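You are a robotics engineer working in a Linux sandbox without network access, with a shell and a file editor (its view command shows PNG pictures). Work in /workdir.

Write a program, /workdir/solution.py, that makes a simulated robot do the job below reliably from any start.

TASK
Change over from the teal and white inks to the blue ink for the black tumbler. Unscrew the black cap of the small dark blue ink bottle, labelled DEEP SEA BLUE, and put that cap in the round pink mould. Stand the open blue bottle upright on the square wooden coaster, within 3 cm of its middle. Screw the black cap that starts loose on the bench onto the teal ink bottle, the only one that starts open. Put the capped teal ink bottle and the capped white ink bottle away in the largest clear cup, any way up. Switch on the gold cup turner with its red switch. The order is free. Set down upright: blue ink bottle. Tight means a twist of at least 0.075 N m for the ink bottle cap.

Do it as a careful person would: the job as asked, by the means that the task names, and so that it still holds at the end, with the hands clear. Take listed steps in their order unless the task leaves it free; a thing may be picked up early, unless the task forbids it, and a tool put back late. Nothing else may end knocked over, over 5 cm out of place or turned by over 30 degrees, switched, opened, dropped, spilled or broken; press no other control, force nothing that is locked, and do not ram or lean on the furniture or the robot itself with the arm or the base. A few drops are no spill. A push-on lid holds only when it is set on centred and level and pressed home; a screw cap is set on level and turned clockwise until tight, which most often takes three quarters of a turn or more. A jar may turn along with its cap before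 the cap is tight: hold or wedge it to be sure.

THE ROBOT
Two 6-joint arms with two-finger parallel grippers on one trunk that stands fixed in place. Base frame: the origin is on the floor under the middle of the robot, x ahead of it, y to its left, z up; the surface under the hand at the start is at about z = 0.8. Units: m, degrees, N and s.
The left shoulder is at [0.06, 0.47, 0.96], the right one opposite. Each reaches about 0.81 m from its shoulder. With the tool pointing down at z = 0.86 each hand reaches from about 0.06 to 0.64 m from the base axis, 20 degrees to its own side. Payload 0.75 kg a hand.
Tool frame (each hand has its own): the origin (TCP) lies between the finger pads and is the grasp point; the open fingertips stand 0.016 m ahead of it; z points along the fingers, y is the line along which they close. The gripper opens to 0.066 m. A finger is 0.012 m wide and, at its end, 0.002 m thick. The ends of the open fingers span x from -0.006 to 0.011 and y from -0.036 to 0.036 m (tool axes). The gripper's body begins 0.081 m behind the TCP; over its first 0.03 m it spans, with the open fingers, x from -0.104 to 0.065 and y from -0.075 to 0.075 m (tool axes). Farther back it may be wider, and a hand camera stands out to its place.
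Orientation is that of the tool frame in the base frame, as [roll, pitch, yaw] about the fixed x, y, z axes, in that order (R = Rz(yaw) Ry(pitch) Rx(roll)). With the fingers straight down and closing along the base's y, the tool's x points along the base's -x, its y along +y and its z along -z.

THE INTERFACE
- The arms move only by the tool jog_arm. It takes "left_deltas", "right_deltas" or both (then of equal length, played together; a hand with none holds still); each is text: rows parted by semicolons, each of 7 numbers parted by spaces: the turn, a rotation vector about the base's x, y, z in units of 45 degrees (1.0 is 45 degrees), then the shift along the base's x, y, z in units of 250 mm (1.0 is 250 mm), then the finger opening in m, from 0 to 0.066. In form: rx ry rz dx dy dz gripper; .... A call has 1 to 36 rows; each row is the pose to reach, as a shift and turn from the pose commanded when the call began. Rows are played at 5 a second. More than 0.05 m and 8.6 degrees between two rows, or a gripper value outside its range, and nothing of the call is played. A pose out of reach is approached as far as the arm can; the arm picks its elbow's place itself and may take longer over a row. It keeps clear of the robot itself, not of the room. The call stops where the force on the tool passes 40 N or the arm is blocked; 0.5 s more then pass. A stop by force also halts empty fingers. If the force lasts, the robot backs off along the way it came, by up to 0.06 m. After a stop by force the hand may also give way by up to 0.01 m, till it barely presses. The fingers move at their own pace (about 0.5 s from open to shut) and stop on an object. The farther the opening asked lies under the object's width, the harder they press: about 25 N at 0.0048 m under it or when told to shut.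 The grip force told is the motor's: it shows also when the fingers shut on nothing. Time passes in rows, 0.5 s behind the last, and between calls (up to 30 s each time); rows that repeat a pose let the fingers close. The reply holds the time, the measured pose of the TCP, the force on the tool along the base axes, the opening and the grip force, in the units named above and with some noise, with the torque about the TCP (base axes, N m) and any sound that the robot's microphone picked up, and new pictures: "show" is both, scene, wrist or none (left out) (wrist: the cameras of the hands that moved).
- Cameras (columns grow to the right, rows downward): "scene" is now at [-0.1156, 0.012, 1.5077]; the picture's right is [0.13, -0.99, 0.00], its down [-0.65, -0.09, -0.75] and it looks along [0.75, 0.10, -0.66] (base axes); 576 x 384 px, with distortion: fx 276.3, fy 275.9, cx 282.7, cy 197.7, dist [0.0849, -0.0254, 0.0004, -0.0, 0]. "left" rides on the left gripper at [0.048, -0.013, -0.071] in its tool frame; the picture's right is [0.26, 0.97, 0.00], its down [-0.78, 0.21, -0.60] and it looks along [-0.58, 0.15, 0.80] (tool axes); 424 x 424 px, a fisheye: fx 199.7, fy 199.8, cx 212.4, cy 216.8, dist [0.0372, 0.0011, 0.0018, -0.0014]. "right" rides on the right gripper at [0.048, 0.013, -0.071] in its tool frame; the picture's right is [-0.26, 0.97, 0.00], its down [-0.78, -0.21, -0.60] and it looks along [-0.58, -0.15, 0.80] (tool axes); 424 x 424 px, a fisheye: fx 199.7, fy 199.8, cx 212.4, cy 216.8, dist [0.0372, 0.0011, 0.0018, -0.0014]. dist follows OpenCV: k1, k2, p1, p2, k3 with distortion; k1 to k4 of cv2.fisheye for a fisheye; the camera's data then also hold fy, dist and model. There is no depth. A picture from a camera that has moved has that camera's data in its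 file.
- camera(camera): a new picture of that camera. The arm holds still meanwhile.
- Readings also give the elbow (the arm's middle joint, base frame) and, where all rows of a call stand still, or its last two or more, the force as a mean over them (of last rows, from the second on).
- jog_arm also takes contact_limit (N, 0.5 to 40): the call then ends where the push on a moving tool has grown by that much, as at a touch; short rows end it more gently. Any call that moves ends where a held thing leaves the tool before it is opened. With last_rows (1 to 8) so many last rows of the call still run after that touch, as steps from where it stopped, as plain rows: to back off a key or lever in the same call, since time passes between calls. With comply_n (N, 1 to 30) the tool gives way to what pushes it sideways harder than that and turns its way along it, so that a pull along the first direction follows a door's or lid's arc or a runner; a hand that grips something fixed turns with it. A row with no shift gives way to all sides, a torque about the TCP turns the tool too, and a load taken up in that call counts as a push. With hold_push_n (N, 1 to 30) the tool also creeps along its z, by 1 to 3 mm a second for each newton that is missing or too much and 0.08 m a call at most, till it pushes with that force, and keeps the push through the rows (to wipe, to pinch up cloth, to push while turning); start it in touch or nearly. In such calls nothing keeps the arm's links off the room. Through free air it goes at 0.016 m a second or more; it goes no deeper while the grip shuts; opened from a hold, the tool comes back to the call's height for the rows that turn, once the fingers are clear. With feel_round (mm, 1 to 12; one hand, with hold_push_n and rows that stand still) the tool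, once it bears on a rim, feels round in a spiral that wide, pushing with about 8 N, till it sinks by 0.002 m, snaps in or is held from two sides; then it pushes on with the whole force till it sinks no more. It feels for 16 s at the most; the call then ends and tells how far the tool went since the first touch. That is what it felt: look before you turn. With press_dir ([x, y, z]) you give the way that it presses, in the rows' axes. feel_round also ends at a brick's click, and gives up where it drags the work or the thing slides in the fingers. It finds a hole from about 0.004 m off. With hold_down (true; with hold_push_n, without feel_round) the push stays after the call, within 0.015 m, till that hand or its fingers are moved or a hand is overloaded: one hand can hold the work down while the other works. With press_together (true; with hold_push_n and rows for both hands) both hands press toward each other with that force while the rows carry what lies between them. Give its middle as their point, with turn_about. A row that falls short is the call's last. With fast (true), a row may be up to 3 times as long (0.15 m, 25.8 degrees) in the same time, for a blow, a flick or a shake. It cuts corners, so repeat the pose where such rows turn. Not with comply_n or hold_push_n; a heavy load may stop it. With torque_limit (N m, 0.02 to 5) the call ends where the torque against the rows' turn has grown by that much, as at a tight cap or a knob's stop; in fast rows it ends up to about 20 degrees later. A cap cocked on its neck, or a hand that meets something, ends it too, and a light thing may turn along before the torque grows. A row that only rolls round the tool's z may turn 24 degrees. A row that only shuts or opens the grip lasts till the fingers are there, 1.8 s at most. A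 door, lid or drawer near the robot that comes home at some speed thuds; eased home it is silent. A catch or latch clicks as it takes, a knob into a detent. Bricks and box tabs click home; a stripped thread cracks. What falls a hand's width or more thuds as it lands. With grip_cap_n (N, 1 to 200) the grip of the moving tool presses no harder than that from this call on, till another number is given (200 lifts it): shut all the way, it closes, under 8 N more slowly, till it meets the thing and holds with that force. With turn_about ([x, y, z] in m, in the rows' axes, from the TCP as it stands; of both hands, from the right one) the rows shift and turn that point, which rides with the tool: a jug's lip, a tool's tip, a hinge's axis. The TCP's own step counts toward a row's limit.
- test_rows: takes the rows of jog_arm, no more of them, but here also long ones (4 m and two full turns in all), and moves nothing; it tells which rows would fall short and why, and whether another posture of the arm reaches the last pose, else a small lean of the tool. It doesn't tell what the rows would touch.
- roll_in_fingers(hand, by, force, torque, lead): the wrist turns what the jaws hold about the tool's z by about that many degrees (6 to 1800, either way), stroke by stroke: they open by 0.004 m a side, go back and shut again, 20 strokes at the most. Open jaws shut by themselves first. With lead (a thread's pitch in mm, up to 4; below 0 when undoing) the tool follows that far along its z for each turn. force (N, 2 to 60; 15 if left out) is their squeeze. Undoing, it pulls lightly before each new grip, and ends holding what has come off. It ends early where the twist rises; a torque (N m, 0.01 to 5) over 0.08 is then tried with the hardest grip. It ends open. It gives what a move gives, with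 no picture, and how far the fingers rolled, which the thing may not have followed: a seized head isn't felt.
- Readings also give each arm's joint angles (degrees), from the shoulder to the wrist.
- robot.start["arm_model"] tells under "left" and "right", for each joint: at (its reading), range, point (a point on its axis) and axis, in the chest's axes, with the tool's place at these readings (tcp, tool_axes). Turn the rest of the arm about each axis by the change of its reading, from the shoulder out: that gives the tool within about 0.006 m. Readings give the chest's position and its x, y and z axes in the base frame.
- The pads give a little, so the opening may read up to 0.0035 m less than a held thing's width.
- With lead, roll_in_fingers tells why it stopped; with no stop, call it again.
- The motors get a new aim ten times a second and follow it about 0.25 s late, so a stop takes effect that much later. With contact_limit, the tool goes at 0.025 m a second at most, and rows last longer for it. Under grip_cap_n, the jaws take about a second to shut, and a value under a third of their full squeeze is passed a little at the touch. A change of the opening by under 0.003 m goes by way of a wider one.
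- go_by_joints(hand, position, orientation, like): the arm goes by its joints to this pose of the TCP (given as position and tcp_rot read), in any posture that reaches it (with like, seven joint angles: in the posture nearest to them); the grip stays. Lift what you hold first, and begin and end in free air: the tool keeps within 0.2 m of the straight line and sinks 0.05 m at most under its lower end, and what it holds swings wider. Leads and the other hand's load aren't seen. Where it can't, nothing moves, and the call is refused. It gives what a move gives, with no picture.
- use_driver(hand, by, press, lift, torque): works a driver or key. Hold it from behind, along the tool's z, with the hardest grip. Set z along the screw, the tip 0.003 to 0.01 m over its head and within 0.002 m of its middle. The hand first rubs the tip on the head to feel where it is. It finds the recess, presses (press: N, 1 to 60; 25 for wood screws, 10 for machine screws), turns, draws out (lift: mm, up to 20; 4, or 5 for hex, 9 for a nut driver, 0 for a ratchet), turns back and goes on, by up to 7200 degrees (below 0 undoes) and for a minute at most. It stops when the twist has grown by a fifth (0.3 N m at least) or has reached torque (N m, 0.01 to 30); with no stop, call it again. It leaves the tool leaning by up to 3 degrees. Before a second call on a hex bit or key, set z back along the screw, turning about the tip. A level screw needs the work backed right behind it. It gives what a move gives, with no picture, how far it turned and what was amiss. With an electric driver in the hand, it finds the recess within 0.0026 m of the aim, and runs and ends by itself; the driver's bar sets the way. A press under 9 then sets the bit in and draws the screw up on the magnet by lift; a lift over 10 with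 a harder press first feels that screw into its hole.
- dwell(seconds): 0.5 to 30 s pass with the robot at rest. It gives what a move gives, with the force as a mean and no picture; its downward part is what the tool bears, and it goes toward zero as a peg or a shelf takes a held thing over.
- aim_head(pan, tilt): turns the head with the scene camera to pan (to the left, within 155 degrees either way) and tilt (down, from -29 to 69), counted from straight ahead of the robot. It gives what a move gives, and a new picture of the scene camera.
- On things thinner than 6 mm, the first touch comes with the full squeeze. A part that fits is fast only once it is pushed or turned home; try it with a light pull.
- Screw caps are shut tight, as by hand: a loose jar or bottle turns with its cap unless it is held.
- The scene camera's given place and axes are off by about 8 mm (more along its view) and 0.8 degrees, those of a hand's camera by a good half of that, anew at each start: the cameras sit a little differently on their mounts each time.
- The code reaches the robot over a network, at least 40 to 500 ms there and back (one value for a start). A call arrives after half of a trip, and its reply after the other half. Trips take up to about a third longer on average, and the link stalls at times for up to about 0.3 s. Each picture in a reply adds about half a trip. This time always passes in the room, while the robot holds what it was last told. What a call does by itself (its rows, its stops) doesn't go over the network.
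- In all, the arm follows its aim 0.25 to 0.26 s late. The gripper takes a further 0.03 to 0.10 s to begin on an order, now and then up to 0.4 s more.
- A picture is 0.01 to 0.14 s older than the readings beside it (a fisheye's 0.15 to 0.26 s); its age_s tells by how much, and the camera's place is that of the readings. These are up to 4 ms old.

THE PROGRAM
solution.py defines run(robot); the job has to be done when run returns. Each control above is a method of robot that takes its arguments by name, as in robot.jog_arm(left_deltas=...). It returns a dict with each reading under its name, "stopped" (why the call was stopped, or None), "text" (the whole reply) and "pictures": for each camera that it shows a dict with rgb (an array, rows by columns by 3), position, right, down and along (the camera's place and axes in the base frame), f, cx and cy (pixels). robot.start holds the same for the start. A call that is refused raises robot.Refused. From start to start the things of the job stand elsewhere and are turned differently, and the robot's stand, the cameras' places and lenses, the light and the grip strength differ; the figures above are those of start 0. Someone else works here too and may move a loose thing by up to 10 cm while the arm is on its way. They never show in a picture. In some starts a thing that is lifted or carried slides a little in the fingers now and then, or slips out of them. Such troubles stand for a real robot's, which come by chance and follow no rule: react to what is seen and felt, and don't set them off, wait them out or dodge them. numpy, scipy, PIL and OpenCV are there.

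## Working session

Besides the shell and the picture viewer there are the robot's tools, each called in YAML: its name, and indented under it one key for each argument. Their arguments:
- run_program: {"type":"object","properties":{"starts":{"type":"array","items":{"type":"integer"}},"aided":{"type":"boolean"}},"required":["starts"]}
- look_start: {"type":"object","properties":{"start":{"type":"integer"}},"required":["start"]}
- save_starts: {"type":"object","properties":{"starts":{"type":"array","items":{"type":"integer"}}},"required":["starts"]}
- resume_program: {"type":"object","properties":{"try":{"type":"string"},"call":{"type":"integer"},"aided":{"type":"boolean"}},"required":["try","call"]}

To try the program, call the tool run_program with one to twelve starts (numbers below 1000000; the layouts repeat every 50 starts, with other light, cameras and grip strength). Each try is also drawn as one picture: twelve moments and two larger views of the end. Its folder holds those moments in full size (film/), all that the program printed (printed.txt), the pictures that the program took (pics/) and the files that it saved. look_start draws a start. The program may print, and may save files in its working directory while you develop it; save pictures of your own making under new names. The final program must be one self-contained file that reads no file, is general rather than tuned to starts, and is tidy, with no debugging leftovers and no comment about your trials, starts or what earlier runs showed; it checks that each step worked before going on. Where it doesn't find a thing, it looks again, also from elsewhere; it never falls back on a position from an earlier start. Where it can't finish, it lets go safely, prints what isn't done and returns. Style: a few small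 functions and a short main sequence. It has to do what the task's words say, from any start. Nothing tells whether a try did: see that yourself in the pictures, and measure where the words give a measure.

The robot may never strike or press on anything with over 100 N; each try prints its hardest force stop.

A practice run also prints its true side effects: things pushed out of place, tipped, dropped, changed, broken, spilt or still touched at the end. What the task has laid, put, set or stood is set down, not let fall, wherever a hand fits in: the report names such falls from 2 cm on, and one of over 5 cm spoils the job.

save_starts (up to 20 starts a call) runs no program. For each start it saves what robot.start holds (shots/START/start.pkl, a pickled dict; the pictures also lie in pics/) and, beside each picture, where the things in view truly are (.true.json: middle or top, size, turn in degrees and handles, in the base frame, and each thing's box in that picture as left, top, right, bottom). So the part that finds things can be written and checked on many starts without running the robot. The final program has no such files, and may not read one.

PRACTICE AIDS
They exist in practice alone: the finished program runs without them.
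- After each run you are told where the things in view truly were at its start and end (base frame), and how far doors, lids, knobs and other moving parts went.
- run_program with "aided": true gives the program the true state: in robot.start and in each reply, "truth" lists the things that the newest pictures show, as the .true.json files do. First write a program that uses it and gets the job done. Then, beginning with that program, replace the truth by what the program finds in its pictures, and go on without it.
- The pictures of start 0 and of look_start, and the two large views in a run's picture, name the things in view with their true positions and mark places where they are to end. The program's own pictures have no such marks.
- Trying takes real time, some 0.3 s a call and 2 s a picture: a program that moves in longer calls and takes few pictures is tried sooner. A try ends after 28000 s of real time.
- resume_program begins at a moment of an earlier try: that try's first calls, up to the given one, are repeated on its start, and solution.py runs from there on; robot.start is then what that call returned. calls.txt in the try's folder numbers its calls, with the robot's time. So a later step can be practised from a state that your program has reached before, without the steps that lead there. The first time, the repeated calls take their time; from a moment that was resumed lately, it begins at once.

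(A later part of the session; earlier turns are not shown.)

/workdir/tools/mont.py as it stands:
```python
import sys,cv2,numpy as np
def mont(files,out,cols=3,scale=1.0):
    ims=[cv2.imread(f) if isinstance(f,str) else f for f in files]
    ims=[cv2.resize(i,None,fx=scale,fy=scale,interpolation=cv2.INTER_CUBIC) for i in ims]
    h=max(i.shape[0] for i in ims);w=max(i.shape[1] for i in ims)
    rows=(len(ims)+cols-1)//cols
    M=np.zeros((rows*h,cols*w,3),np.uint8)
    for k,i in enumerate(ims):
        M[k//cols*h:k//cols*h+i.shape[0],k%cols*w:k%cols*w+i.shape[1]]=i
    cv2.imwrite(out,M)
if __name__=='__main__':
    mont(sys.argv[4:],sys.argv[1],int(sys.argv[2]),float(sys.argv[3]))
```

View /workdir/view/a.png

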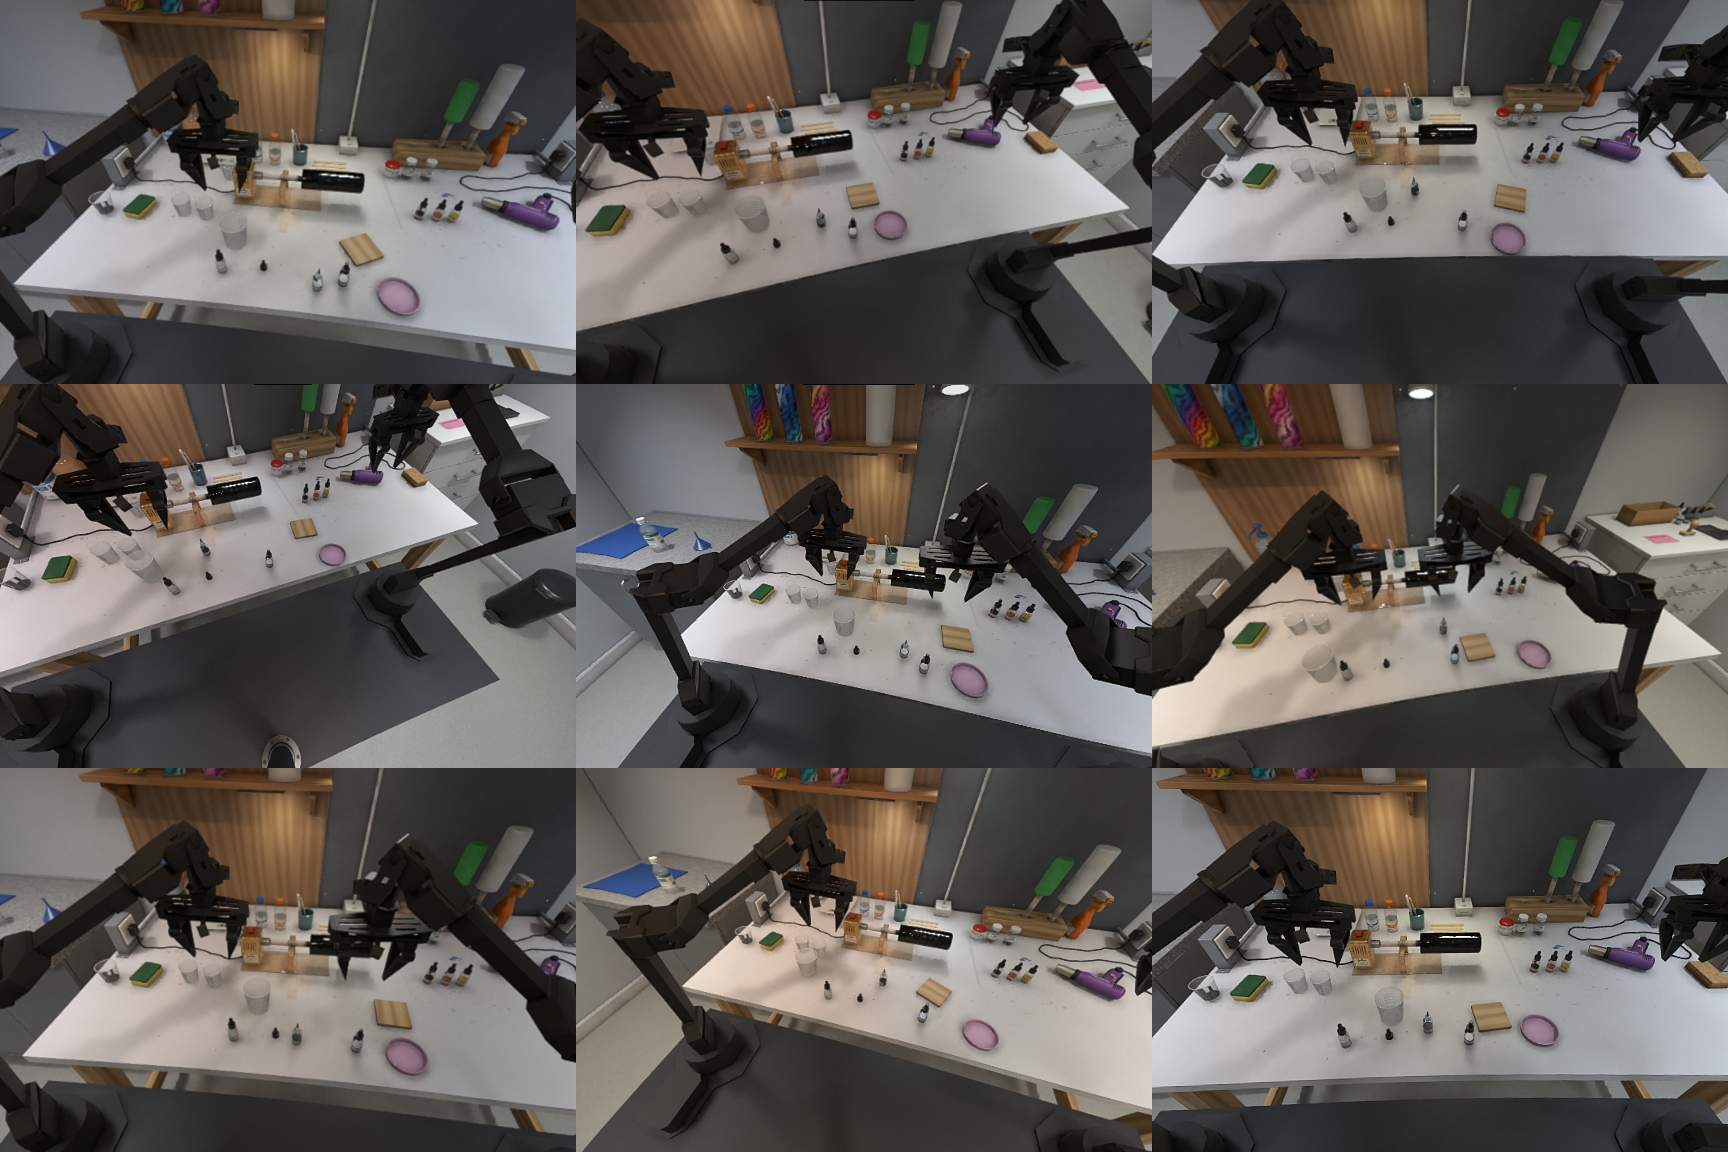

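View /workdir/view/b.png

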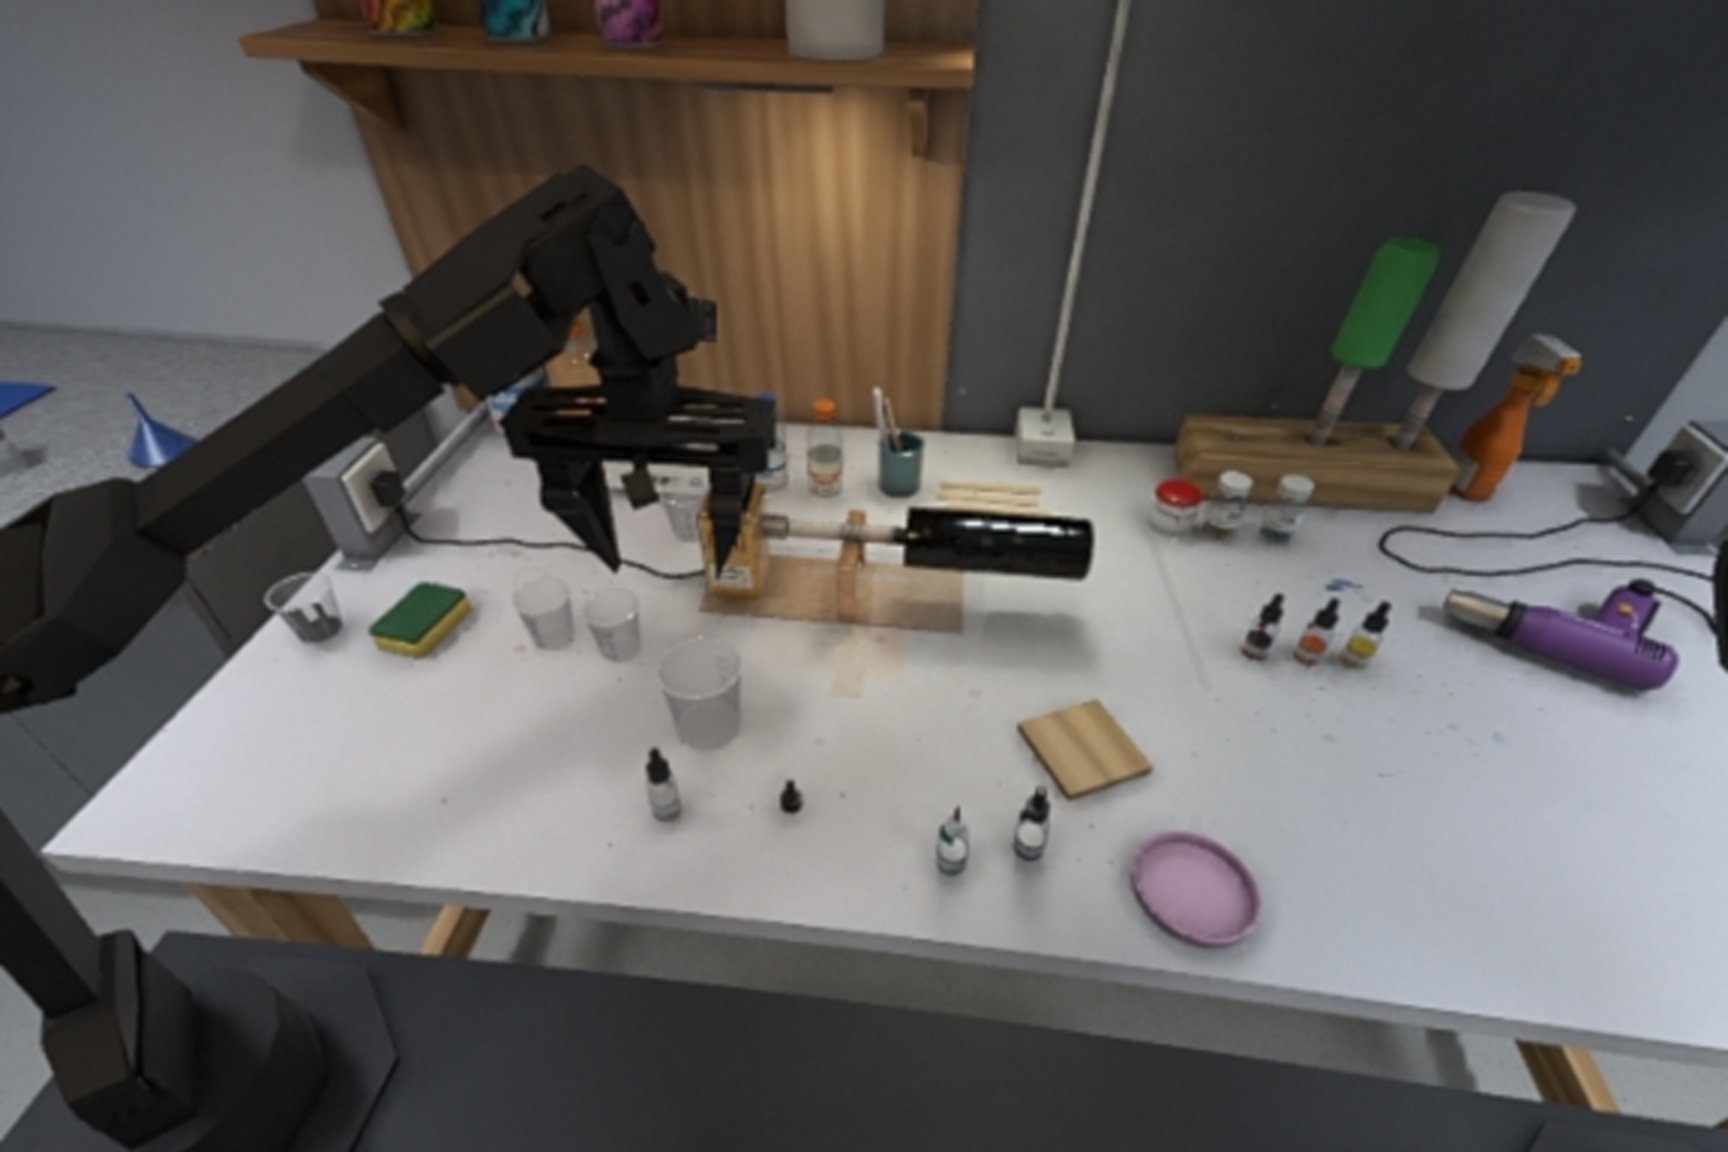

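```bash
cd /workdir; cat > tools/lay.py <<'E'
import json,glob,pickle,sys,numpy as np
short={'blue ink bottle':'blue','teal ink bottle':'teal','white ink bottle':'white','coaster mould':'mould','wooden coaster':'coaster','large mixing cup':'cup','turner switch':'sw','ink bottle cap':'cap'}
A={}
for s in range(30):
    T={}
    for c in ['scene','left','right']:
        for t in json.load(open(f'shots/{s}/pics/000_{c}.true.json'))['things']:
            T[(t['name'],tuple(t['centre']))]=t
    d=pickle.load(open(f'shots/{s}/start.pkl','rb'))
    o=f"{s} L{np.round(d['left_position'],2)} R{np.round(d['right_position'],2)} cam{np.round(d['pictures']['scene']['position'],2)} f{d['pictures']['scene']['f']:.0f} {d['pictures']['left']['f']:.0f}|"
    for k,t in sorted(T.items()):
        if t['name']=='ink bottle cap' and t['foot_top_z'][0]>0.83: continue
        n=short.get(t['name'],t['name'])
        A.setdefault(n,[]).append(t['centre']+t.get('size',[0,0,0])+[t.get('yaw',0),t.get('tilt',0)])
        o+=f" {n} {t['centre'][0]:.2f},{t['centre'][1]:.2f}"
        if n=='sw': o+=f",{t['centre'][2]:.3f} {t['axis']}"
    print(o)
np.set_printoptions(suppress=True,linewidth=200)
for n,v in A.items():
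    v=np.array(v);print(n,len(v),v.min(0),v.max(0))
E
python3 tools/lay.py
```

```text
0 L[0.3  0.19 1.17] R[ 0.3  -0.47  1.16] cam[-0.12  0.01  1.51] f276 200| blue 0.35,-0.10 mould 0.33,-0.24 cap 0.37,0.13 cup 0.46,0.24 teal 0.33,-0.03 sw 0.70,0.25,0.941 [0.0, 1.0, 0.0] white 0.35,0.25 coaster 0.47,-0.16
1 L[0.28 0.22 1.17] R[ 0.3  -0.47  1.16] cam[-0.13 -0.02  1.49] f260 200| blue 0.30,-0.10 mould 0.31,-0.22 cap 0.32,0.13 cup 0.41,0.18 mixing cup 0.52,0.37 orange ink bottle 0.60,-0.43 teal 0.36,-0.01 sw 0.65,0.25,0.941 [0.0, 1.0, 0.0] white 0.30,0.25 coaster 0.45,-0.17 yellow ink bottle 0.60,-0.48
2 L[0.29 0.2  1.17] R[ 0.3  -0.47  1.16] cam[-0.13 -0.    1.49] f248 200| blue 0.30,-0.10 mould 0.26,-0.24 cap 0.32,0.13 cup 0.40,0.18 mixing cup 0.52,0.37 orange ink bottle 0.60,-0.43 teal 0.44,0.06 sw 0.65,0.25,0.941 [0.0, 1.0, 0.0] white 0.30,0.25 coaster 0.41,-0.28 yellow ink bottle 0.60,-0.48
3 L[0.27 0.12 1.17] R[ 0.3  -0.47  1.16] cam[-0.14 -0.02  1.48] f214 200| blue 0.35,-0.15 mould 0.31,-0.40 cap 0.37,0.08 cup 0.45,0.27 teal 0.49,0.07 sw 0.70,0.20,0.941 [0.0, 1.0, 0.0] white 0.35,0.20 coaster 0.48,-0.35
4 L[0.31 0.18 1.17] R[ 0.28 -0.09  1.17] cam[-0.12  0.02  1.51] f220 200| blue 0.30,-0.10 mould 0.30,-0.24 drive socket 0.65,0.20 cap 0.32,0.13 cup 0.41,0.20 mixing cup 0.52,0.37 teal 0.34,-0.04 sw 0.65,0.25,0.941 [0.0, 1.0, 0.0] white 0.30,0.25 coaster 0.45,-0.22
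5 L[0.27 0.1  1.17] R[ 0.26 -0.12  1.17] cam[-0.11 -0.02  1.51] f225 200| blue 0.30,-0.15 mould 0.28,-0.43 cap 0.32,0.08 cup 0.33,0.27 teal 0.42,-0.13 sw 0.65,0.20,0.941 [0.0, 1.0, 0.0] white 0.30,0.20 coaster 0.34,-0.24
6 L[0.3  0.19 1.17] R[ 0.27 -0.1   1.17] cam[-0.12  0.01  1.51] f278 200| blue 0.35,-0.15 mould 0.34,-0.28 cap 0.37,0.08 cup 0.47,0.15 mixing cup 0.56,0.32 teal 0.36,0.02 sw 0.70,0.20,0.941 [0.0, 1.0, 0.0] white 0.35,0.20 coaster 0.48,-0.27
7 L[0.29 0.21 1.19] R[ 0.3  -0.47  1.16] cam[-0.12  0.02  1.5 ] f226 200| blue 0.35,-0.10 mould 0.34,-0.29 cap 0.37,0.13 cup 0.46,0.38 teal 0.47,0.06 sw 0.70,0.25,0.941 [0.0, 1.0, 0.0] white 0.35,0.25 coaster 0.48,-0.14
8 L[0.29 0.21 1.17] R[ 0.3  -0.47  1.16] cam[-0.12 -0.    1.51] f276 200| blue 0.35,-0.10 mould 0.38,-0.31 cap 0.37,0.13 cup 0.45,0.13 teal 0.39,0.02 sw 0.70,0.25,0.941 [0.0, 1.0, 0.0] white 0.35,0.25 coaster 0.43,-0.18
9 L[0.26 0.13 1.17] R[ 0.26 -0.13  1.17] cam[-0.12 -0.02  1.5 ] f285 200| blue 0.30,-0.15 mould 0.26,-0.41 cap 0.32,0.08 cup 0.39,0.26 teal 0.41,-0.12 sw 0.65,0.20,0.941 [0.0, 1.0, 0.0] white 0.30,0.20 coaster 0.41,-0.26
10 L[0.3  0.19 1.19] R[ 0.3  -0.47  1.16] cam[-0.13  0.    1.49] f211 200| blue 0.30,-0.15 mould 0.32,-0.44 cap 0.32,0.08 cup 0.39,0.20 mixing cup 0.52,0.32 orange ink bottle 0.60,-0.48 teal 0.45,0.10 sw 0.65,0.20,0.941 [0.0, 1.0, 0.0] white 0.30,0.20 coaster 0.42,-0.27 yellow ink bottle 0.60,-0.53
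11 L[0.3  0.19 1.17] R[ 0.3  -0.47  1.16] cam[-0.11 -0.    1.51] f270 200| blue 0.30,-0.10 mould 0.31,-0.25 drive socket 0.65,0.20 cap 0.32,0.13 cup 0.39,0.31 mixing cup 0.52,0.37 teal 0.28,0.00 sw 0.65,0.25,0.941 [0.0, 1.0, 0.0] white 0.30,0.25 coaster 0.43,-0.21 yellow ink bottle 0.60,-0.48
12 L[0.27 0.11 1.17] R[ 0.27 -0.1   1.17] cam[-0.11 -0.01  1.52] f253 200| blue 0.35,-0.15 mould 0.42,-0.40 cap 0.37,0.08 cup 0.44,0.08 teal 0.45,-0.08 sw 0.70,0.20,0.941 [0.0, 1.0, 0.0] white 0.35,0.20 coaster 0.47,-0.20
13 L[0.29 0.21 1.19] R[ 0.3  -0.47  1.16] cam[-0.12 -0.02  1.5 ] f256 200| blue 0.30,-0.10 mould 0.29,-0.19 cap 0.32,0.13 cup 0.43,0.19 orange ink bottle 0.60,-0.43 teal 0.45,-0.03 sw 0.65,0.25,0.941 [0.0, 1.0, 0.0] white 0.30,0.25 coaster 0.41,-0.22 yellow ink bottle 0.60,-0.48
14 L[0.28 0.22 1.17] R[ 0.3  -0.47  1.16] cam[-0.12  0.01  1.5 ] f274 200| blue 0.30,-0.10 mould 0.32,-0.24 cap 0.32,0.13 cup 0.41,0.31 mixing cup 0.52,0.37 orange ink bottle 0.60,-0.43 teal 0.38,0.02 sw 0.65,0.25,0.941 [0.0, 1.0, 0.0] white 0.30,0.25 coaster 0.45,-0.22 yellow ink bottle 0.60,-0.48
15 L[0.3  0.18 1.17] R[ 0.3  -0.47  1.16] cam[-0.13  0.01  1.49] f265 200| blue 0.35,-0.10 mould 0.31,-0.28 cap 0.37,0.13 cup 0.43,0.37 teal 0.42,0.12 sw 0.70,0.25,0.941 [0.0, 1.0, 0.0] white 0.35,0.25 coaster 0.45,-0.24
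16 L[0.31 0.28 1.17] R[ 0.3  -0.47  1.16] cam[-0.12  0.01  1.5 ] f261 200| blue 0.30,-0.05 mould 0.27,-0.28 drive socket 0.65,0.25 cap 0.32,0.18 cup 0.40,0.41 mixing cup 0.52,0.42 teal 0.28,0.12 sw 0.65,0.30,0.941 [0.0, 1.0, 0.0] white 0.30,0.30 coaster 0.41,-0.28 yellow ink bottle 0.60,-0.43
17 L[0.3  0.18 1.17] R[ 0.27 -0.1   1.17] cam[-0.12 -0.01  1.51] f248 200| blue 0.30,-0.10 mould 0.25,-0.35 drive socket 0.65,0.20 cap 0.32,0.13 cup 0.41,0.17 mixing cup 0.52,0.37 teal 0.43,-0.02 sw 0.65,0.25,0.941 [0.0, 1.0, 0.0] white 0.30,0.25 coaster 0.43,-0.33
18 L[0.27 0.12 1.17] R[ 0.3  -0.47  1.16] cam[-0.12 -0.01  1.51] f230 200| blue 0.35,-0.10 mould 0.36,-0.28 cap 0.37,0.13 cup 0.49,0.15 teal 0.49,-0.06 sw 0.70,0.25,0.941 [0.0, 1.0, 0.0] white 0.35,0.25 coaster 0.49,-0.19
19 L[0.28 0.31 1.17] R[ 0.3  -0.47  1.16] cam[-0.12  0.01  1.5 ] f250 200| blue 0.30,-0.05 mould 0.30,-0.31 cap 0.32,0.18 cup 0.40,0.42 mixing cup 0.52,0.42 teal 0.39,0.23 sw 0.65,0.30,0.941 [0.0, 1.0, 0.0] white 0.30,0.30 coaster 0.42,-0.14 yellow ink bottle 0.60,-0.43
20 L[0.28 0.21 1.17] R[ 0.3  -0.47  1.16] cam[-0.12 -0.02  1.51] f228 200| blue 0.30,-0.10 mould 0.28,-0.34 cap 0.32,0.13 cup 0.42,0.24 mixing cup 0.52,0.37 orange ink bottle 0.60,-0.43 teal 0.41,-0.04 sw 0.65,0.25,0.941 [0.0, 1.0, 0.0] white 0.30,0.25 coaster 0.42,-0.17 yellow ink bottle 0.60,-0.48
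21 L[0.26 0.12 1.17] R[ 0.26 -0.12  1.17] cam[-0.12 -0.01  1.49] f233 200| blue 0.30,-0.20 mould 0.29,-0.44 cap 0.32,0.03 cup 0.43,0.07 mixing cup 0.52,0.27 teal 0.44,-0.04 sw 0.65,0.15,0.941 [0.0, 1.0, 0.0] white 0.30,0.15 coaster 0.39,-0.22
22 L[0.27 0.11 1.17] R[ 0.25 -0.14  1.19] cam[-0.12 -0.01  1.5 ] f241 200| blue 0.30,-0.20 mould 0.25,-0.35 cap 0.32,0.03 cup 0.44,0.17 mixing cup 0.52,0.27 teal 0.38,-0.14 sw 0.65,0.15,0.941 [0.0, 1.0, 0.0] white 0.30,0.15 coaster 0.42,-0.29
23 L[0.26 0.13 1.17] R[ 0.27 -0.12  1.17] cam[-0.13 -0.01  1.49] f213 200| blue 0.30,-0.15 mould 0.25,-0.42 cap 0.32,0.08 cup 0.39,0.16 teal 0.30,-0.00 sw 0.65,0.20,0.941 [0.0, 1.0, 0.0] white 0.30,0.20 coaster 0.42,-0.38
24 L[0.3  0.18 1.17] R[ 0.27 -0.1   1.17] cam[-0.13 -0.    1.49] f246 200| blue 0.30,-0.15 mould 0.36,-0.43 drive socket 0.65,0.15 cap 0.32,0.08 cup 0.40,0.32 mixing cup 0.52,0.32 teal 0.26,-0.04 sw 0.65,0.20,0.941 [0.0, 1.0, 0.0] white 0.30,0.20 coaster 0.41,-0.14
25 L[0.3  0.19 1.17] R[ 0.3  -0.47  1.16] cam[-0.12  0.    1.51] f244 200| blue 0.30,-0.10 mould 0.27,-0.37 drive socket 0.65,0.20 cap 0.32,0.13 cup 0.45,0.15 mixing cup 0.52,0.37 teal 0.29,0.03 sw 0.65,0.25,0.941 [0.0, 1.0, 0.0] white 0.30,0.25 coaster 0.42,-0.12 yellow ink bottle 0.60,-0.48
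26 L[0.31 0.28 1.17] R[ 0.3  -0.47  1.16] cam[-0.12 -0.    1.5 ] f251 200| blue 0.30,-0.10 mould 0.26,-0.32 drive socket 0.65,0.20 cap 0.32,0.13 cup 0.39,0.17 mixing cup 0.52,0.37 mixing cup 0.53,0.46 teal 0.27,0.10 sw 0.65,0.25,0.941 [0.0, 1.0, 0.0] white 0.30,0.25 coaster 0.44,-0.17 yellow ink bottle 0.60,-0.48
27 L[0.27 0.1  1.17] R[ 0.27 -0.11  1.17] cam[-0.12 -0.    1.5 ] f234 200| blue 0.30,-0.20 mould 0.37,-0.39 cap 0.32,0.03 cup 0.40,0.24 teal 0.29,-0.14 sw 0.65,0.15,0.941 [0.0, 1.0, 0.0] white 0.30,0.15 coaster 0.43,-0.23
28 L[0.31 0.29 1.19] R[ 0.3  -0.47  1.16] cam[-0.12 -0.01  1.5 ] f296 200| blue 0.30,-0.10 mould 0.35,-0.34 cap 0.32,0.13 cup 0.39,0.28 mixing cup 0.52,0.37 orange ink bottle 0.60,-0.43 teal 0.44,0.18 sw 0.65,0.25,0.941 [0.0, 1.0, 0.0] white 0.30,0.25 coaster 0.43,-0.11 yellow ink bottle 0.60,-0.48
29 L[0.31 0.17 1.17] R[ 0.3  -0.47  1.16] cam[-0.12 -0.02  1.51] f250 200| blue 0.30,-0.10 mould 0.26,-0.38 drive socket 0.65,0.20 cap 0.32,0.13 cup 0.41,0.18 mixing cup 0.52,0.37 teal 0.34,0.04 sw 0.65,0.25,0.941 [0.0, 1.0, 0.0] white 0.30,0.25 coaster 0.41,-0.31 yellow ink bottle 0.60,-0.48
blue 30 [  0.3    -0.2     0.843   0.029   0.029   0.086 -90.      0.   ] [  0.35   -0.05    0.843   0.029   0.029   0.086 -90.      0.   ]
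mould 30 [   0.246   -0.441    0.807    0.106    0.105    0.014 -179.       0.   ] [  0.421  -0.194   0.807   0.106   0.105   0.014 179.      0.   ]
cap 30 [  0.32    0.03    0.817   0.022   0.021   0.034 -90.      0.   ] [  0.37    0.18    0.817   0.022   0.021   0.034 -90.      0.   ]
cup 30 [   0.33     0.069    0.845    0.084    0.082    0.09  -173.       0.   ] [  0.491   0.425   0.845   0.084   0.082   0.09  179.      0.   ]
teal 30 [   0.261   -0.139    0.843    0.029    0.029    0.086 -174.       0.   ] [  0.491   0.228   0.843   0.029   0.029   0.086 171.      0.   ]
sw 30 [0.65  0.154 0.941 0.    0.    0.    0.    0.   ] [0.7   0.304 0.941 0.    0.    0.    0.    0.   ]
white 30 [  0.3     0.15    0.843   0.029   0.029   0.086 -90.      0.   ] [  0.35    0.3     0.843   0.029   0.029   0.086 -90.      0.   ]
coaster 30 [   0.338   -0.384    0.806    0.1      0.1      0.012 -174.       0.   ] [  0.491  -0.108   0.806   0.1     0.1     0.012 172.      0.   ]
mixing cup 19 [   0.515    0.27     0.833    0.062    0.06     0.066 -108.       0.   ] [  0.565   0.455   0.833   0.062   0.06    0.066 -94.      0.   ]
orange ink bottle 7 [  0.596  -0.479   0.843   0.029   0.029   0.086 -69.      0.   ] [  0.596  -0.429   0.843   0.029   0.029   0.086 -69.      0.   ]
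yellow ink bottle 13 [  0.596  -0.529   0.843   0.029   0.029   0.086 -91.      0.   ] [  0.596  -0.429   0.843   0.029   0.029   0.086 -91.      0.   ]
drive socket 8 [0.65  0.153 0.896 0.    0.    0.    0.    0.   ] [0.65  0.253 0.896 0.    0.    0.    0.    0.   ]
```

```bash
cd /workdir; mkdir -p dev; cat > dev/base.py <<'E'
import numpy as np, cv2, pickle, json
from scipy.spatial.transform import Rotation as Rot
np.set_printoptions(precision=4,suppress=True,linewidth=200)
def tool_axes(heading, tilt=0.0, roll=0.0):
    """fingers down, camera looking toward heading; tilt lifts the fingers toward heading"""
    return (Rot.from_euler('z',heading,degrees=True)*Rot.from_euler('y',180-tilt,degrees=True)*Rot.from_euler('z',roll,degrees=True)).as_matrix()
class Rig:
    def __init__(s,robot):
        s.robot=robot; s.last=robot.start; s.grip={h:0.066 for h in ('left','right')}; s.log=[]
    def pose(s,h):
        return np.array(s.last[h+'_position']),Rot.from_euler('xyz',s.last[h+'_tcp_rot'],degrees=True).as_matrix()
    def call(s,name,**k):
        r=getattr(s.robot,name)(**k)
        if 'left_position' in r or 'right_position' in r: s.last={**s.last,**r}
        s.log.append((name,k,r))
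        if r.get('stopped'): print('STOP',name,r['stopped'])
        return r
    def rows(s,h,dp,rv,step=0.03,deg=6,hold=0):
        n=int(max(1,np.ceil(np.linalg.norm(dp)/step),np.ceil(np.degrees(np.linalg.norm(rv))/deg)))
        n=min(n,36-hold)
        t=list(np.arange(1,n+1)/n)+[1]*hold
        return '; '.join(' '.join(f'{v:.5f}' for v in [*(np.degrees(rv)*a/45),*(np.array(dp)*a/0.25),s.grip[h]]) for a in t)
    def jog(s,h,dp=(0,0,0),rv=(0,0,0),step=0.03,deg=6,hold=0,**k):
        return s.call('jog_arm',**{h+'_deltas':s.rows(h,np.array(dp,float),np.array(rv,float),step,deg,hold)},**k)
    def move(s,h,p,R=None,n=2,verbose=False,**k):
        for i in range(n):
            p0,R0=s.pose(h)
            rv=np.zeros(3) if R is None else Rot.from_matrix(R@R0.T).as_rotvec()
            r=s.jog(h,np.array(p)-p0,rv,**k)
            p0,R0=s.pose(h)
            if verbose: print(h,'err',(p0-p)*1000,None if R is None else Rot.from_matrix(R0@R.T).as_rotvec(degrees=True),r[h+'_ft_force'],r[h+'_joint angles'],r['clock'])
        return r
    def pic(s,c):
        r=s.call('camera',camera=c); return r['pictures'][c]
    def dump(s):
        pickle.dump([('start',{},s.robot.start)]+s.log,open('log.pkl','wb'))
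def truth(r,name):
    return [t for t in r['truth'] if t['name']==name]
E
cat > dev/e1.py <<'E'
def run(robot):
    g=Rig(robot)
    try:
        print(robot.start.keys()); print(type(robot.start['truth']), str(robot.start['truth'])[:300])
        r=g.move('right',[0.33,-0.12,0.96],tool_axes(45),n=3,verbose=True)
        print(r['text']); 
        r=g.call('camera',camera='right'); print(r['text'],r.keys())
        g.move('right',[0.345,-0.105,0.92],tool_axes(45),n=3,verbose=True)
        g.pic('right')
        g.move('right',[0.31,-0.045,0.92],tool_axes(45),n=2,verbose=True)
        g.pic('right')
        g.move('right',[0.35,-0.10,1.03],tool_axes(45),n=2,verbose=True)
        g.move('left',[0.35,0.22,1.0],tool_axes(0),n=2,verbose=True)
        g.pic('left')
        g.move('left',[0.36,0.14,0.93],tool_axes(-45),n=2,verbose=True)
        g.pic('left')
        g.move('left',[0.28,0.12,1.03],tool_axes(-45),n=1,verbose=True)
        g.move('left',[0.28,0.08,1.03],tool_axes(-62,90),n=3,verbose=True)
        g.pic('left'); g.pic('right')
        g.call('aim_head',pan=0,tilt=50)
        g.move('right',[0.35,-0.10,1.03],tool_axes(20),n=2,verbose=True)
        g.pic('left')
        g.move('right',[0.35,-0.15,1.1],tool_axes(20),n=1,verbose=True)
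        g.move('left',[0.35,0.2,1.1],tool_axes(-30,60),n=1,verbose=True)
        g.move('left',[0.66,0.265,1.01],tool_axes(-20,45),n=3,verbose=True)
        g.pic('left');g.pic('scene')
    finally: g.dump()
E
cat dev/base.py dev/e1.py > solution.py
```

```text
(no output)
```

run_program:
  starts: [0]
  aided: true

```text
start 0: the program ran to its end; ended at 42 s after 36 calls; force stops 0; side effects: none; picture: runs/004_start0/film.png
truly, at the start (base frame, m): blue ink bottle middle [0.35, -0.1, 0.843], turned -90.0 degrees; coaster mould middle [0.326, -0.243, 0.807], turned -90.0 degrees; wooden coaster middle [0.474, -0.162, 0.806], turned -152.0 degrees; teal ink bottle middle [0.326, -0.028, 0.843], turned -60.0 degrees; large mixing cup middle [0.461, 0.237, 0.845], turned 61.0 degrees; white ink bottle middle [0.35, 0.25, 0.843], turned -90.0 degrees; turner switch middle [0.7, 0.254, 0.941], turned to -12.0 degrees (shut -12.0, open 12.0); ink bottle cap middle [0.35, 0.25, 0.873], turned -90.0 degrees; ink bottle cap middle [0.37, 0.13, 0.817], turned -90.0 degrees; ink bottle cap middle [0.35, -0.1, 0.873], turned -90.0 degrees
truly, at the end (base frame, m): blue ink bottle middle [0.35, -0.1, 0.843], turned -90.0 degrees; coaster mould middle [0.326, -0.243, 0.807], turned -90.0 degrees; wooden coaster middle [0.474, -0.162, 0.806], turned -152.0 degrees; teal ink bottle middle [0.326, -0.028, 0.843], turned -60.0 degrees; large mixing cup middle [0.461, 0.237, 0.845], turned 61.0 degrees; white ink bottle middle [0.35, 0.25, 0.843], turned -90.0 degrees; turner switch middle [0.7, 0.254, 0.941], turned to -12.0 degrees (shut -12.0, open 12.0); drive socket middle [0.7, 0.203, 0.896], turned to 0.0 degrees (shut 0.0, open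 360.0); cup turner middle [0.699, 0.133, 0.869], turned -90.0 degrees; ink bottle cap middle [0.35, -0.1, 0.873], turned -90.0 degrees; mixing cup middle [0.565, 0.37, 0.833], turned -94.0 degrees; mixing cup middle [0.805, 0.35, 0.833], turned -81.0 degrees; mixing cup middle [0.575, 0.455, 0.833], turned -108.0 degrees; lid middle [0.939, 0.26, 0.933], turned -97.0 degrees; lid middle [0.932, 0.175, 0.933], turned -78.0 degrees; fast resin bottle middle [0.939, 0.26, 0.869], turned -97.0 degrees
truly, parts that move: turner switch turns from -12 (shut) to 12 (open) degrees: -12 at the start, -12 to -12 on the way, -12 at the end; drive socket turns from 0 (shut) to 360 (open) degrees: 0 at the start, 0 to 0 on the way, 0 at the end
.6, -1.0] [52.1, 23.4, 0.0, 84.0, 0.1, 72.9, 7.1] 6.8
right err [-0.1  0.4 -1.1] [-0.1412  0.283  -0.1003] [-11.5, -13.0, -0.7] [52.0, 24.4, 0.0, 83.1, 0.1, 72.8, 7.0] 7.7
right err [ 0.9  1.5 -0.6] [ 0.0708  0.0706 -0.1   ] [-4.1, -4.6, 0.8] [52.0, 24.5, 0.0, 82.8, 0.1, 72.7, 7.0] 8.6
right err [ 2.2 -1.4  0.2] [ 0.354  -0.4947  0.0995] [-10.2, -17.8, -3.9] [59.3, 29.6, 0.0, 74.2, -0.3, 75.7, 14.3] 10.3
right err [ 0.8 -0.2  0.4] [-0.     -0.1414 -0.0001] [-10.9, -19.1, -3.3] [59.5, 30.0, 0.0, 73.5, -0.1, 76.5, 14.5] 11.3
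right err [ -0.7   6.3 -18.6] [-1.6263  1.2021  0.0052] [-1.2, -0.3, -9.5] [52.4, 25.2, 0.0, 63.9, 0.0, 93.0, 7.4] 13.3
right err [0.8 0.8 1.8] [0.1414 0.0001 0.1001] [1.4, 3.4, -5.8] [51.9, 22.9, 0.0, 63.6, 0.1, 93.4, 6.8] 14.2
left err [-3.   0.2  6.6] [-0.4007 -0.3993 -0.2014] [0.9, -1.6, 5.4] [41.0, 4.4, 0.0, 94.9, 0.1, 80.2, 40.7] 16.2
left err [-0.2  1.3 -0.5] [-0.1    -0.1    -0.0001] [-0.2, -0.4, 5.4] [40.6, 5.2, 0.0, 95.2, 0.1, 79.5, 40.6] 17.1
left err [-1.   4.8 -4.2] [0.7723 1.0647 0.6022] [-8.8, 11.0, 0.2] [47.3, 20.6, 0.0, 87.7, 0.3, 73.0, 2.8] 19.8
left err [-0.3  0.1 -4.6] [ 0.1422  0.424  -0.1993] [-6.2, 9.0, -1.8] [47.7, 20.8, 0.0, 87.5, 0.2, 72.1, 2.3] 20.7
left err [  3.9  -4.7 -10.2] [ 0.9907  0.2803 -0.3039] [0.7, -1.2, -6.6] [57.9, 12.5, 0.0, 81.4, -0.2, 87.1, 12.5] 22.9
left err [ 0.9 10.2  3.8] [23.3248 17.5765  3.913 ] [4.2, -12.3, 1.3] [60.4, -11.8, 0.0, 128.6, -28.8, 2.5, 33.2] 26.0
left err [ 1.3 10.1  4.4] [23.2002 17.0735  3.8175] [6.7, -10.5, -0.4] [60.3, -11.8, 0.0, 128.7, -31.8, 2.1, 35.8] 26.9
left err [0.8 9.9 4.2] [23.1785 16.9331  3.6223] [5.4, -12.6, 1.4] [60.3, -11.8, 0.0, 128.8, -33.4, 1.8, 37.3] 27.9
right err [ 2.2 -1.4  6.5] [-0.0083 -0.8544 -0.0021] [5.5, 6.2, 1.8] [51.9, 22.4, 0.0, 63.4, -0.7, 93.7, 31.8] 31.7
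right err [ 0.  -1.1  2.1] [-0.3335 -0.5466 -0.1017] [9.9, 10.3, 6.4] [52.1, 22.4, 0.0, 64.3, -0.6, 93.2, 32.1] 32.6
right err [ -0.1   4.5 -10.9] [-0.7265  1.119   0.0034] [-2.4, -0.7, -9.6] [48.0, 17.2, 0.0, 61.3, 0.4, 102.8, 28.0] 34.3
left err [-2. -1. -3.] [ 0.4301 -0.2549 -0.434 ] [1.5, -1.0, -8.5] [53.1, -23.1, 0.0, 125.1, -46.2, 27.9, 54.0] 36.1
left err [-2.3  1.2  5.4] [-0.6317 -0.7307  0.5437] [-18.5, 5.7, -4.1] [18.5, 27.5, 0.0, 71.0, 1.6, 35.7, -1.8] 39.3
left err [ 0.1 -0.1  0.4] [-0.1669 -0.0459  0.0585] [-19.4, 5.0, -4.1] [18.5, 28.6, 0.0, 69.8, 1.9, 36.6, -2.5] 40.2
left err [0.6 0.1 0.1] [-0.   0.  -0.1] [-19.7, 6.4, -3.9] [18.5, 28.8, 0.0, 69.5, 1.8, 36.8, -2.7] 41.1
```

```bash
cd /workdir; ls runs/004_start0 runs/004_start0/pics runs/004_start0/film; head -c 3500 runs/004_start0/printed.txt; python3 tools/mont.py view/a.png 3 1.4 $(ls runs/004_start0/pics/*.png | grep -v 000_ | head -6)
```

```text
runs/004_start0:
calls.txt
film
film.png
log.pkl
pics
printed.txt
solution.py

runs/004_start0/film:
00_0s.png
01_5s.png
02_10s.png
03_16s.png
04_23s.png
05_28s.png
06_28s.png
07_30s.png
08_36s.png
09_41s.png
10_42s.png
11_42s.png

runs/004_start0/pics:
000_left.json
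000_left.png
000_right.json
000_right.png
000_scene.json
000_scene.png
005_right.json
005_right.png
009_right.json
009_right.png
013_right.json
013_right.png
019_left.json
019_left.png
022_left.json
022_left.png
028_left.json
028_left.png
030_right.json
030_right.png
031_scene.json
031_scene.png
034_left.json
034_left.png
041_left.json
041_left.png
043_scene.json
043_scene.png
dict_keys(['stopped', 'text', 'clock', 'left_position', 'left_tcp_rot', 'left_ft_force', 'left_moment', 'left_gripper_width', 'left_gripper_force', 'left_joint angles', 'left_elbow', 'right_position', 'right_tcp_rot', 'right_ft_force', 'right_moment', 'right_gripper_width', 'right_gripper_force', 'right_joint angles', 'right_elbow', 'chest position', 'chest axes', 'head pan, tilt', 'truth', 'pictures', 'arm_model'])
<class 'list'> [{'name': 'blue ink bottle', 'centre': [0.35, -0.1, 0.843], 'size': [0.029, 0.029, 0.086], 'yaw': -90.0, 'tilt': 0, 'foot_top_z': [0.8, 0.886]}, {'name': 'coaster mould', 'centre': [0.326, -0.243, 0.807], 'size': [0.106, 0.105, 0.014], 'yaw': -90.0, 'tilt': 0, 'foot_top_z': [0.8, 0.814]}, {'name': '
right err [-4.  -6.5 -2.8] [-0.7059  0.2859 -0.4982] [-9.5, -12.7, -2.4] [52.4, 17.2, 0.0, 86.6, -0.2, 76.9, 7.9] 3.5
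right err [ 1.1  2.5 -1. ] [ 0.2835 -0.1402  0.5003] [-10.6, -14.6, -4.7] [52.4, 18.4, 0.0, 84.5, 0.1, 76.8, 6.8] 4.4
right err [ 1.7  2.8 -0.2] [ 0.2831 -0.1409  0.2003] [-4.4, -7.6, -2.5] [52.4, 18.5, 0.0, 84.2, 0.1, 77.0, 7.1] 5.3
clock: 5.3
left_position: [0.3013, 0.1881, 1.1694]
left_tcp_rot: [179.6, -0.4, 179.9]
left_ft_force: [2.3, -3.3, 3.3]
left_moment: [0.19, 0.04, 0.05]
left_gripper_width: 0.0658
left_gripper_force: 0.0
left_joint angles: [49.4, 7.4, 0.0, 59.1, 0.1, 114.0, 49.3]
left_elbow: [0.1249, 0.3934, 1.2498]
right_position: [0.3317, -0.1172, 0.9598]
right_tcp_rot: [179.9, 0.3, -134.8]
right_ft_force: [-4.4, -7.6, -2.5]
right_moment: [0.31, -0.28, 0.02]
right_gripper_width: 0.066
right_gripper_force: 0.0
right_joint angles: [52.4, 18.5, 0.0, 84.2, 0.1, 77.0, 7.1]
right_elbow: [0.1564, -0.351, 1.2275]
right joints allow a turn about the tool's z of: [160.0, -180.0]
chest position: [0.0001, -0.0, 0.96]
chest axes: [[1.0, 0.0, 0.0], [0.0, 1.0, 0.0], [0.0, 0.0, 1.0]]
head pan, tilt: [7.5, 41.1]
taken dict_keys(['stopped', 'text', 'taken', 'truth', 'pictures'])
right err [-3.6 -2.8  1.8] [-0.2826  0.2831 -0.1   ] [-10.7, -12.6, -1.0] [52.1, 23.4, 0.0, 84.0, 0.1, 72.9, 7.1] 6.8
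right err [-0.1  0.4 -1.1] [-0.1412  0.283  -0.1003] [-11.5, -13.0, -0.7] [52.0, 24.4, 0.0, 83.1, 0.1, 72.8, 7.0] 7.7
right err [ 0.9  1.5 -0.6] [ 0.0708  0.0706 -0.1   ] [-4.1, -4.6, 0.8] [52.0, 24.5, 0.0, 82.8, 0.1, 72.7, 7.0] 8.6
right err [ 2.2 -1.4  0.2] [ 0.354  -0.4947  0.0995] [-10.2, -17.8, -3.9] [59.3, 29.6, 0.0, 74.2, -0.3, 75.7, 14.3] 10.3
right err [ 0.8 -0.2  0.4] [-0.     -0.1414 -0.0001] [-10.9, -19.1, -3.3] [59.5, 30.0, 0.0, 73.5, -0.1, 76.5, 14.5] 11.3
right err [ -0.7   6.3 -18.6] [-1.6263  1.2021  0.0052] [-1.2, -0.3, -9.5] [52.4, 25.2, 0.0, 63.9, 0.0, 93.0, 7.4] 13.3
right err [0.8 0.8 1.8] [0.1414 0.0001 0.1001] [1.4, 3.4, -5.8] [51.9, 22.9, 0.0, 63.6, 0.1, 93.4, 6.8] 14.2
left err [-3.   0.2  6.6] [-0.4007 -0.3993 -0.2014] [0.9, -1.6, 5.4] [41.0, 4.4, 0.0, 94.9, 0.1, 80.2, 40.7] 16.2
left err [-0.2  1.3 -0.5] [-0.1    -0.1    -0.0001] [-0.2, -0.4, 5.4] [40.6, 5.2, 0.0, 95.2, 0.1, 79.5, 40.6] 17.1
left err [-1.   4.8 -4.2] [0.7723 1.0647 0.6022] [-8.8, 11.0, 0.2] [47.3, 20.6, 0.0, 87.7, 0.3, 73.0, 2.8] 19.8
left err [-0.3  0.1 -4.6] [ 0.1422  0.424  -0.1993] [-6.2, 9.0, -1.8] [47.7, 20.8, 0.0, 87.5, 0.2, 72.1, 2.3] 20.7
left err [  3.9  -4.7 -10.2] [ 0.9907  0.2803 -0.3039] [0.7, -1.2, -6.6] [57.9, 12.5, 0.0, 81.4, -0.2, 87.1, 12.5] 22.9
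left err [ 0.9 10.2  3.8] [23.3248 17.5765  3.913 ] [4.2, -12.3, 1.3] [60.4, -11.8, 0.0, 128.6, -28.8, 2.5, 33.2] 26.0
left err [ 1.3 10.1  4.4] [23.2002 17.0
```

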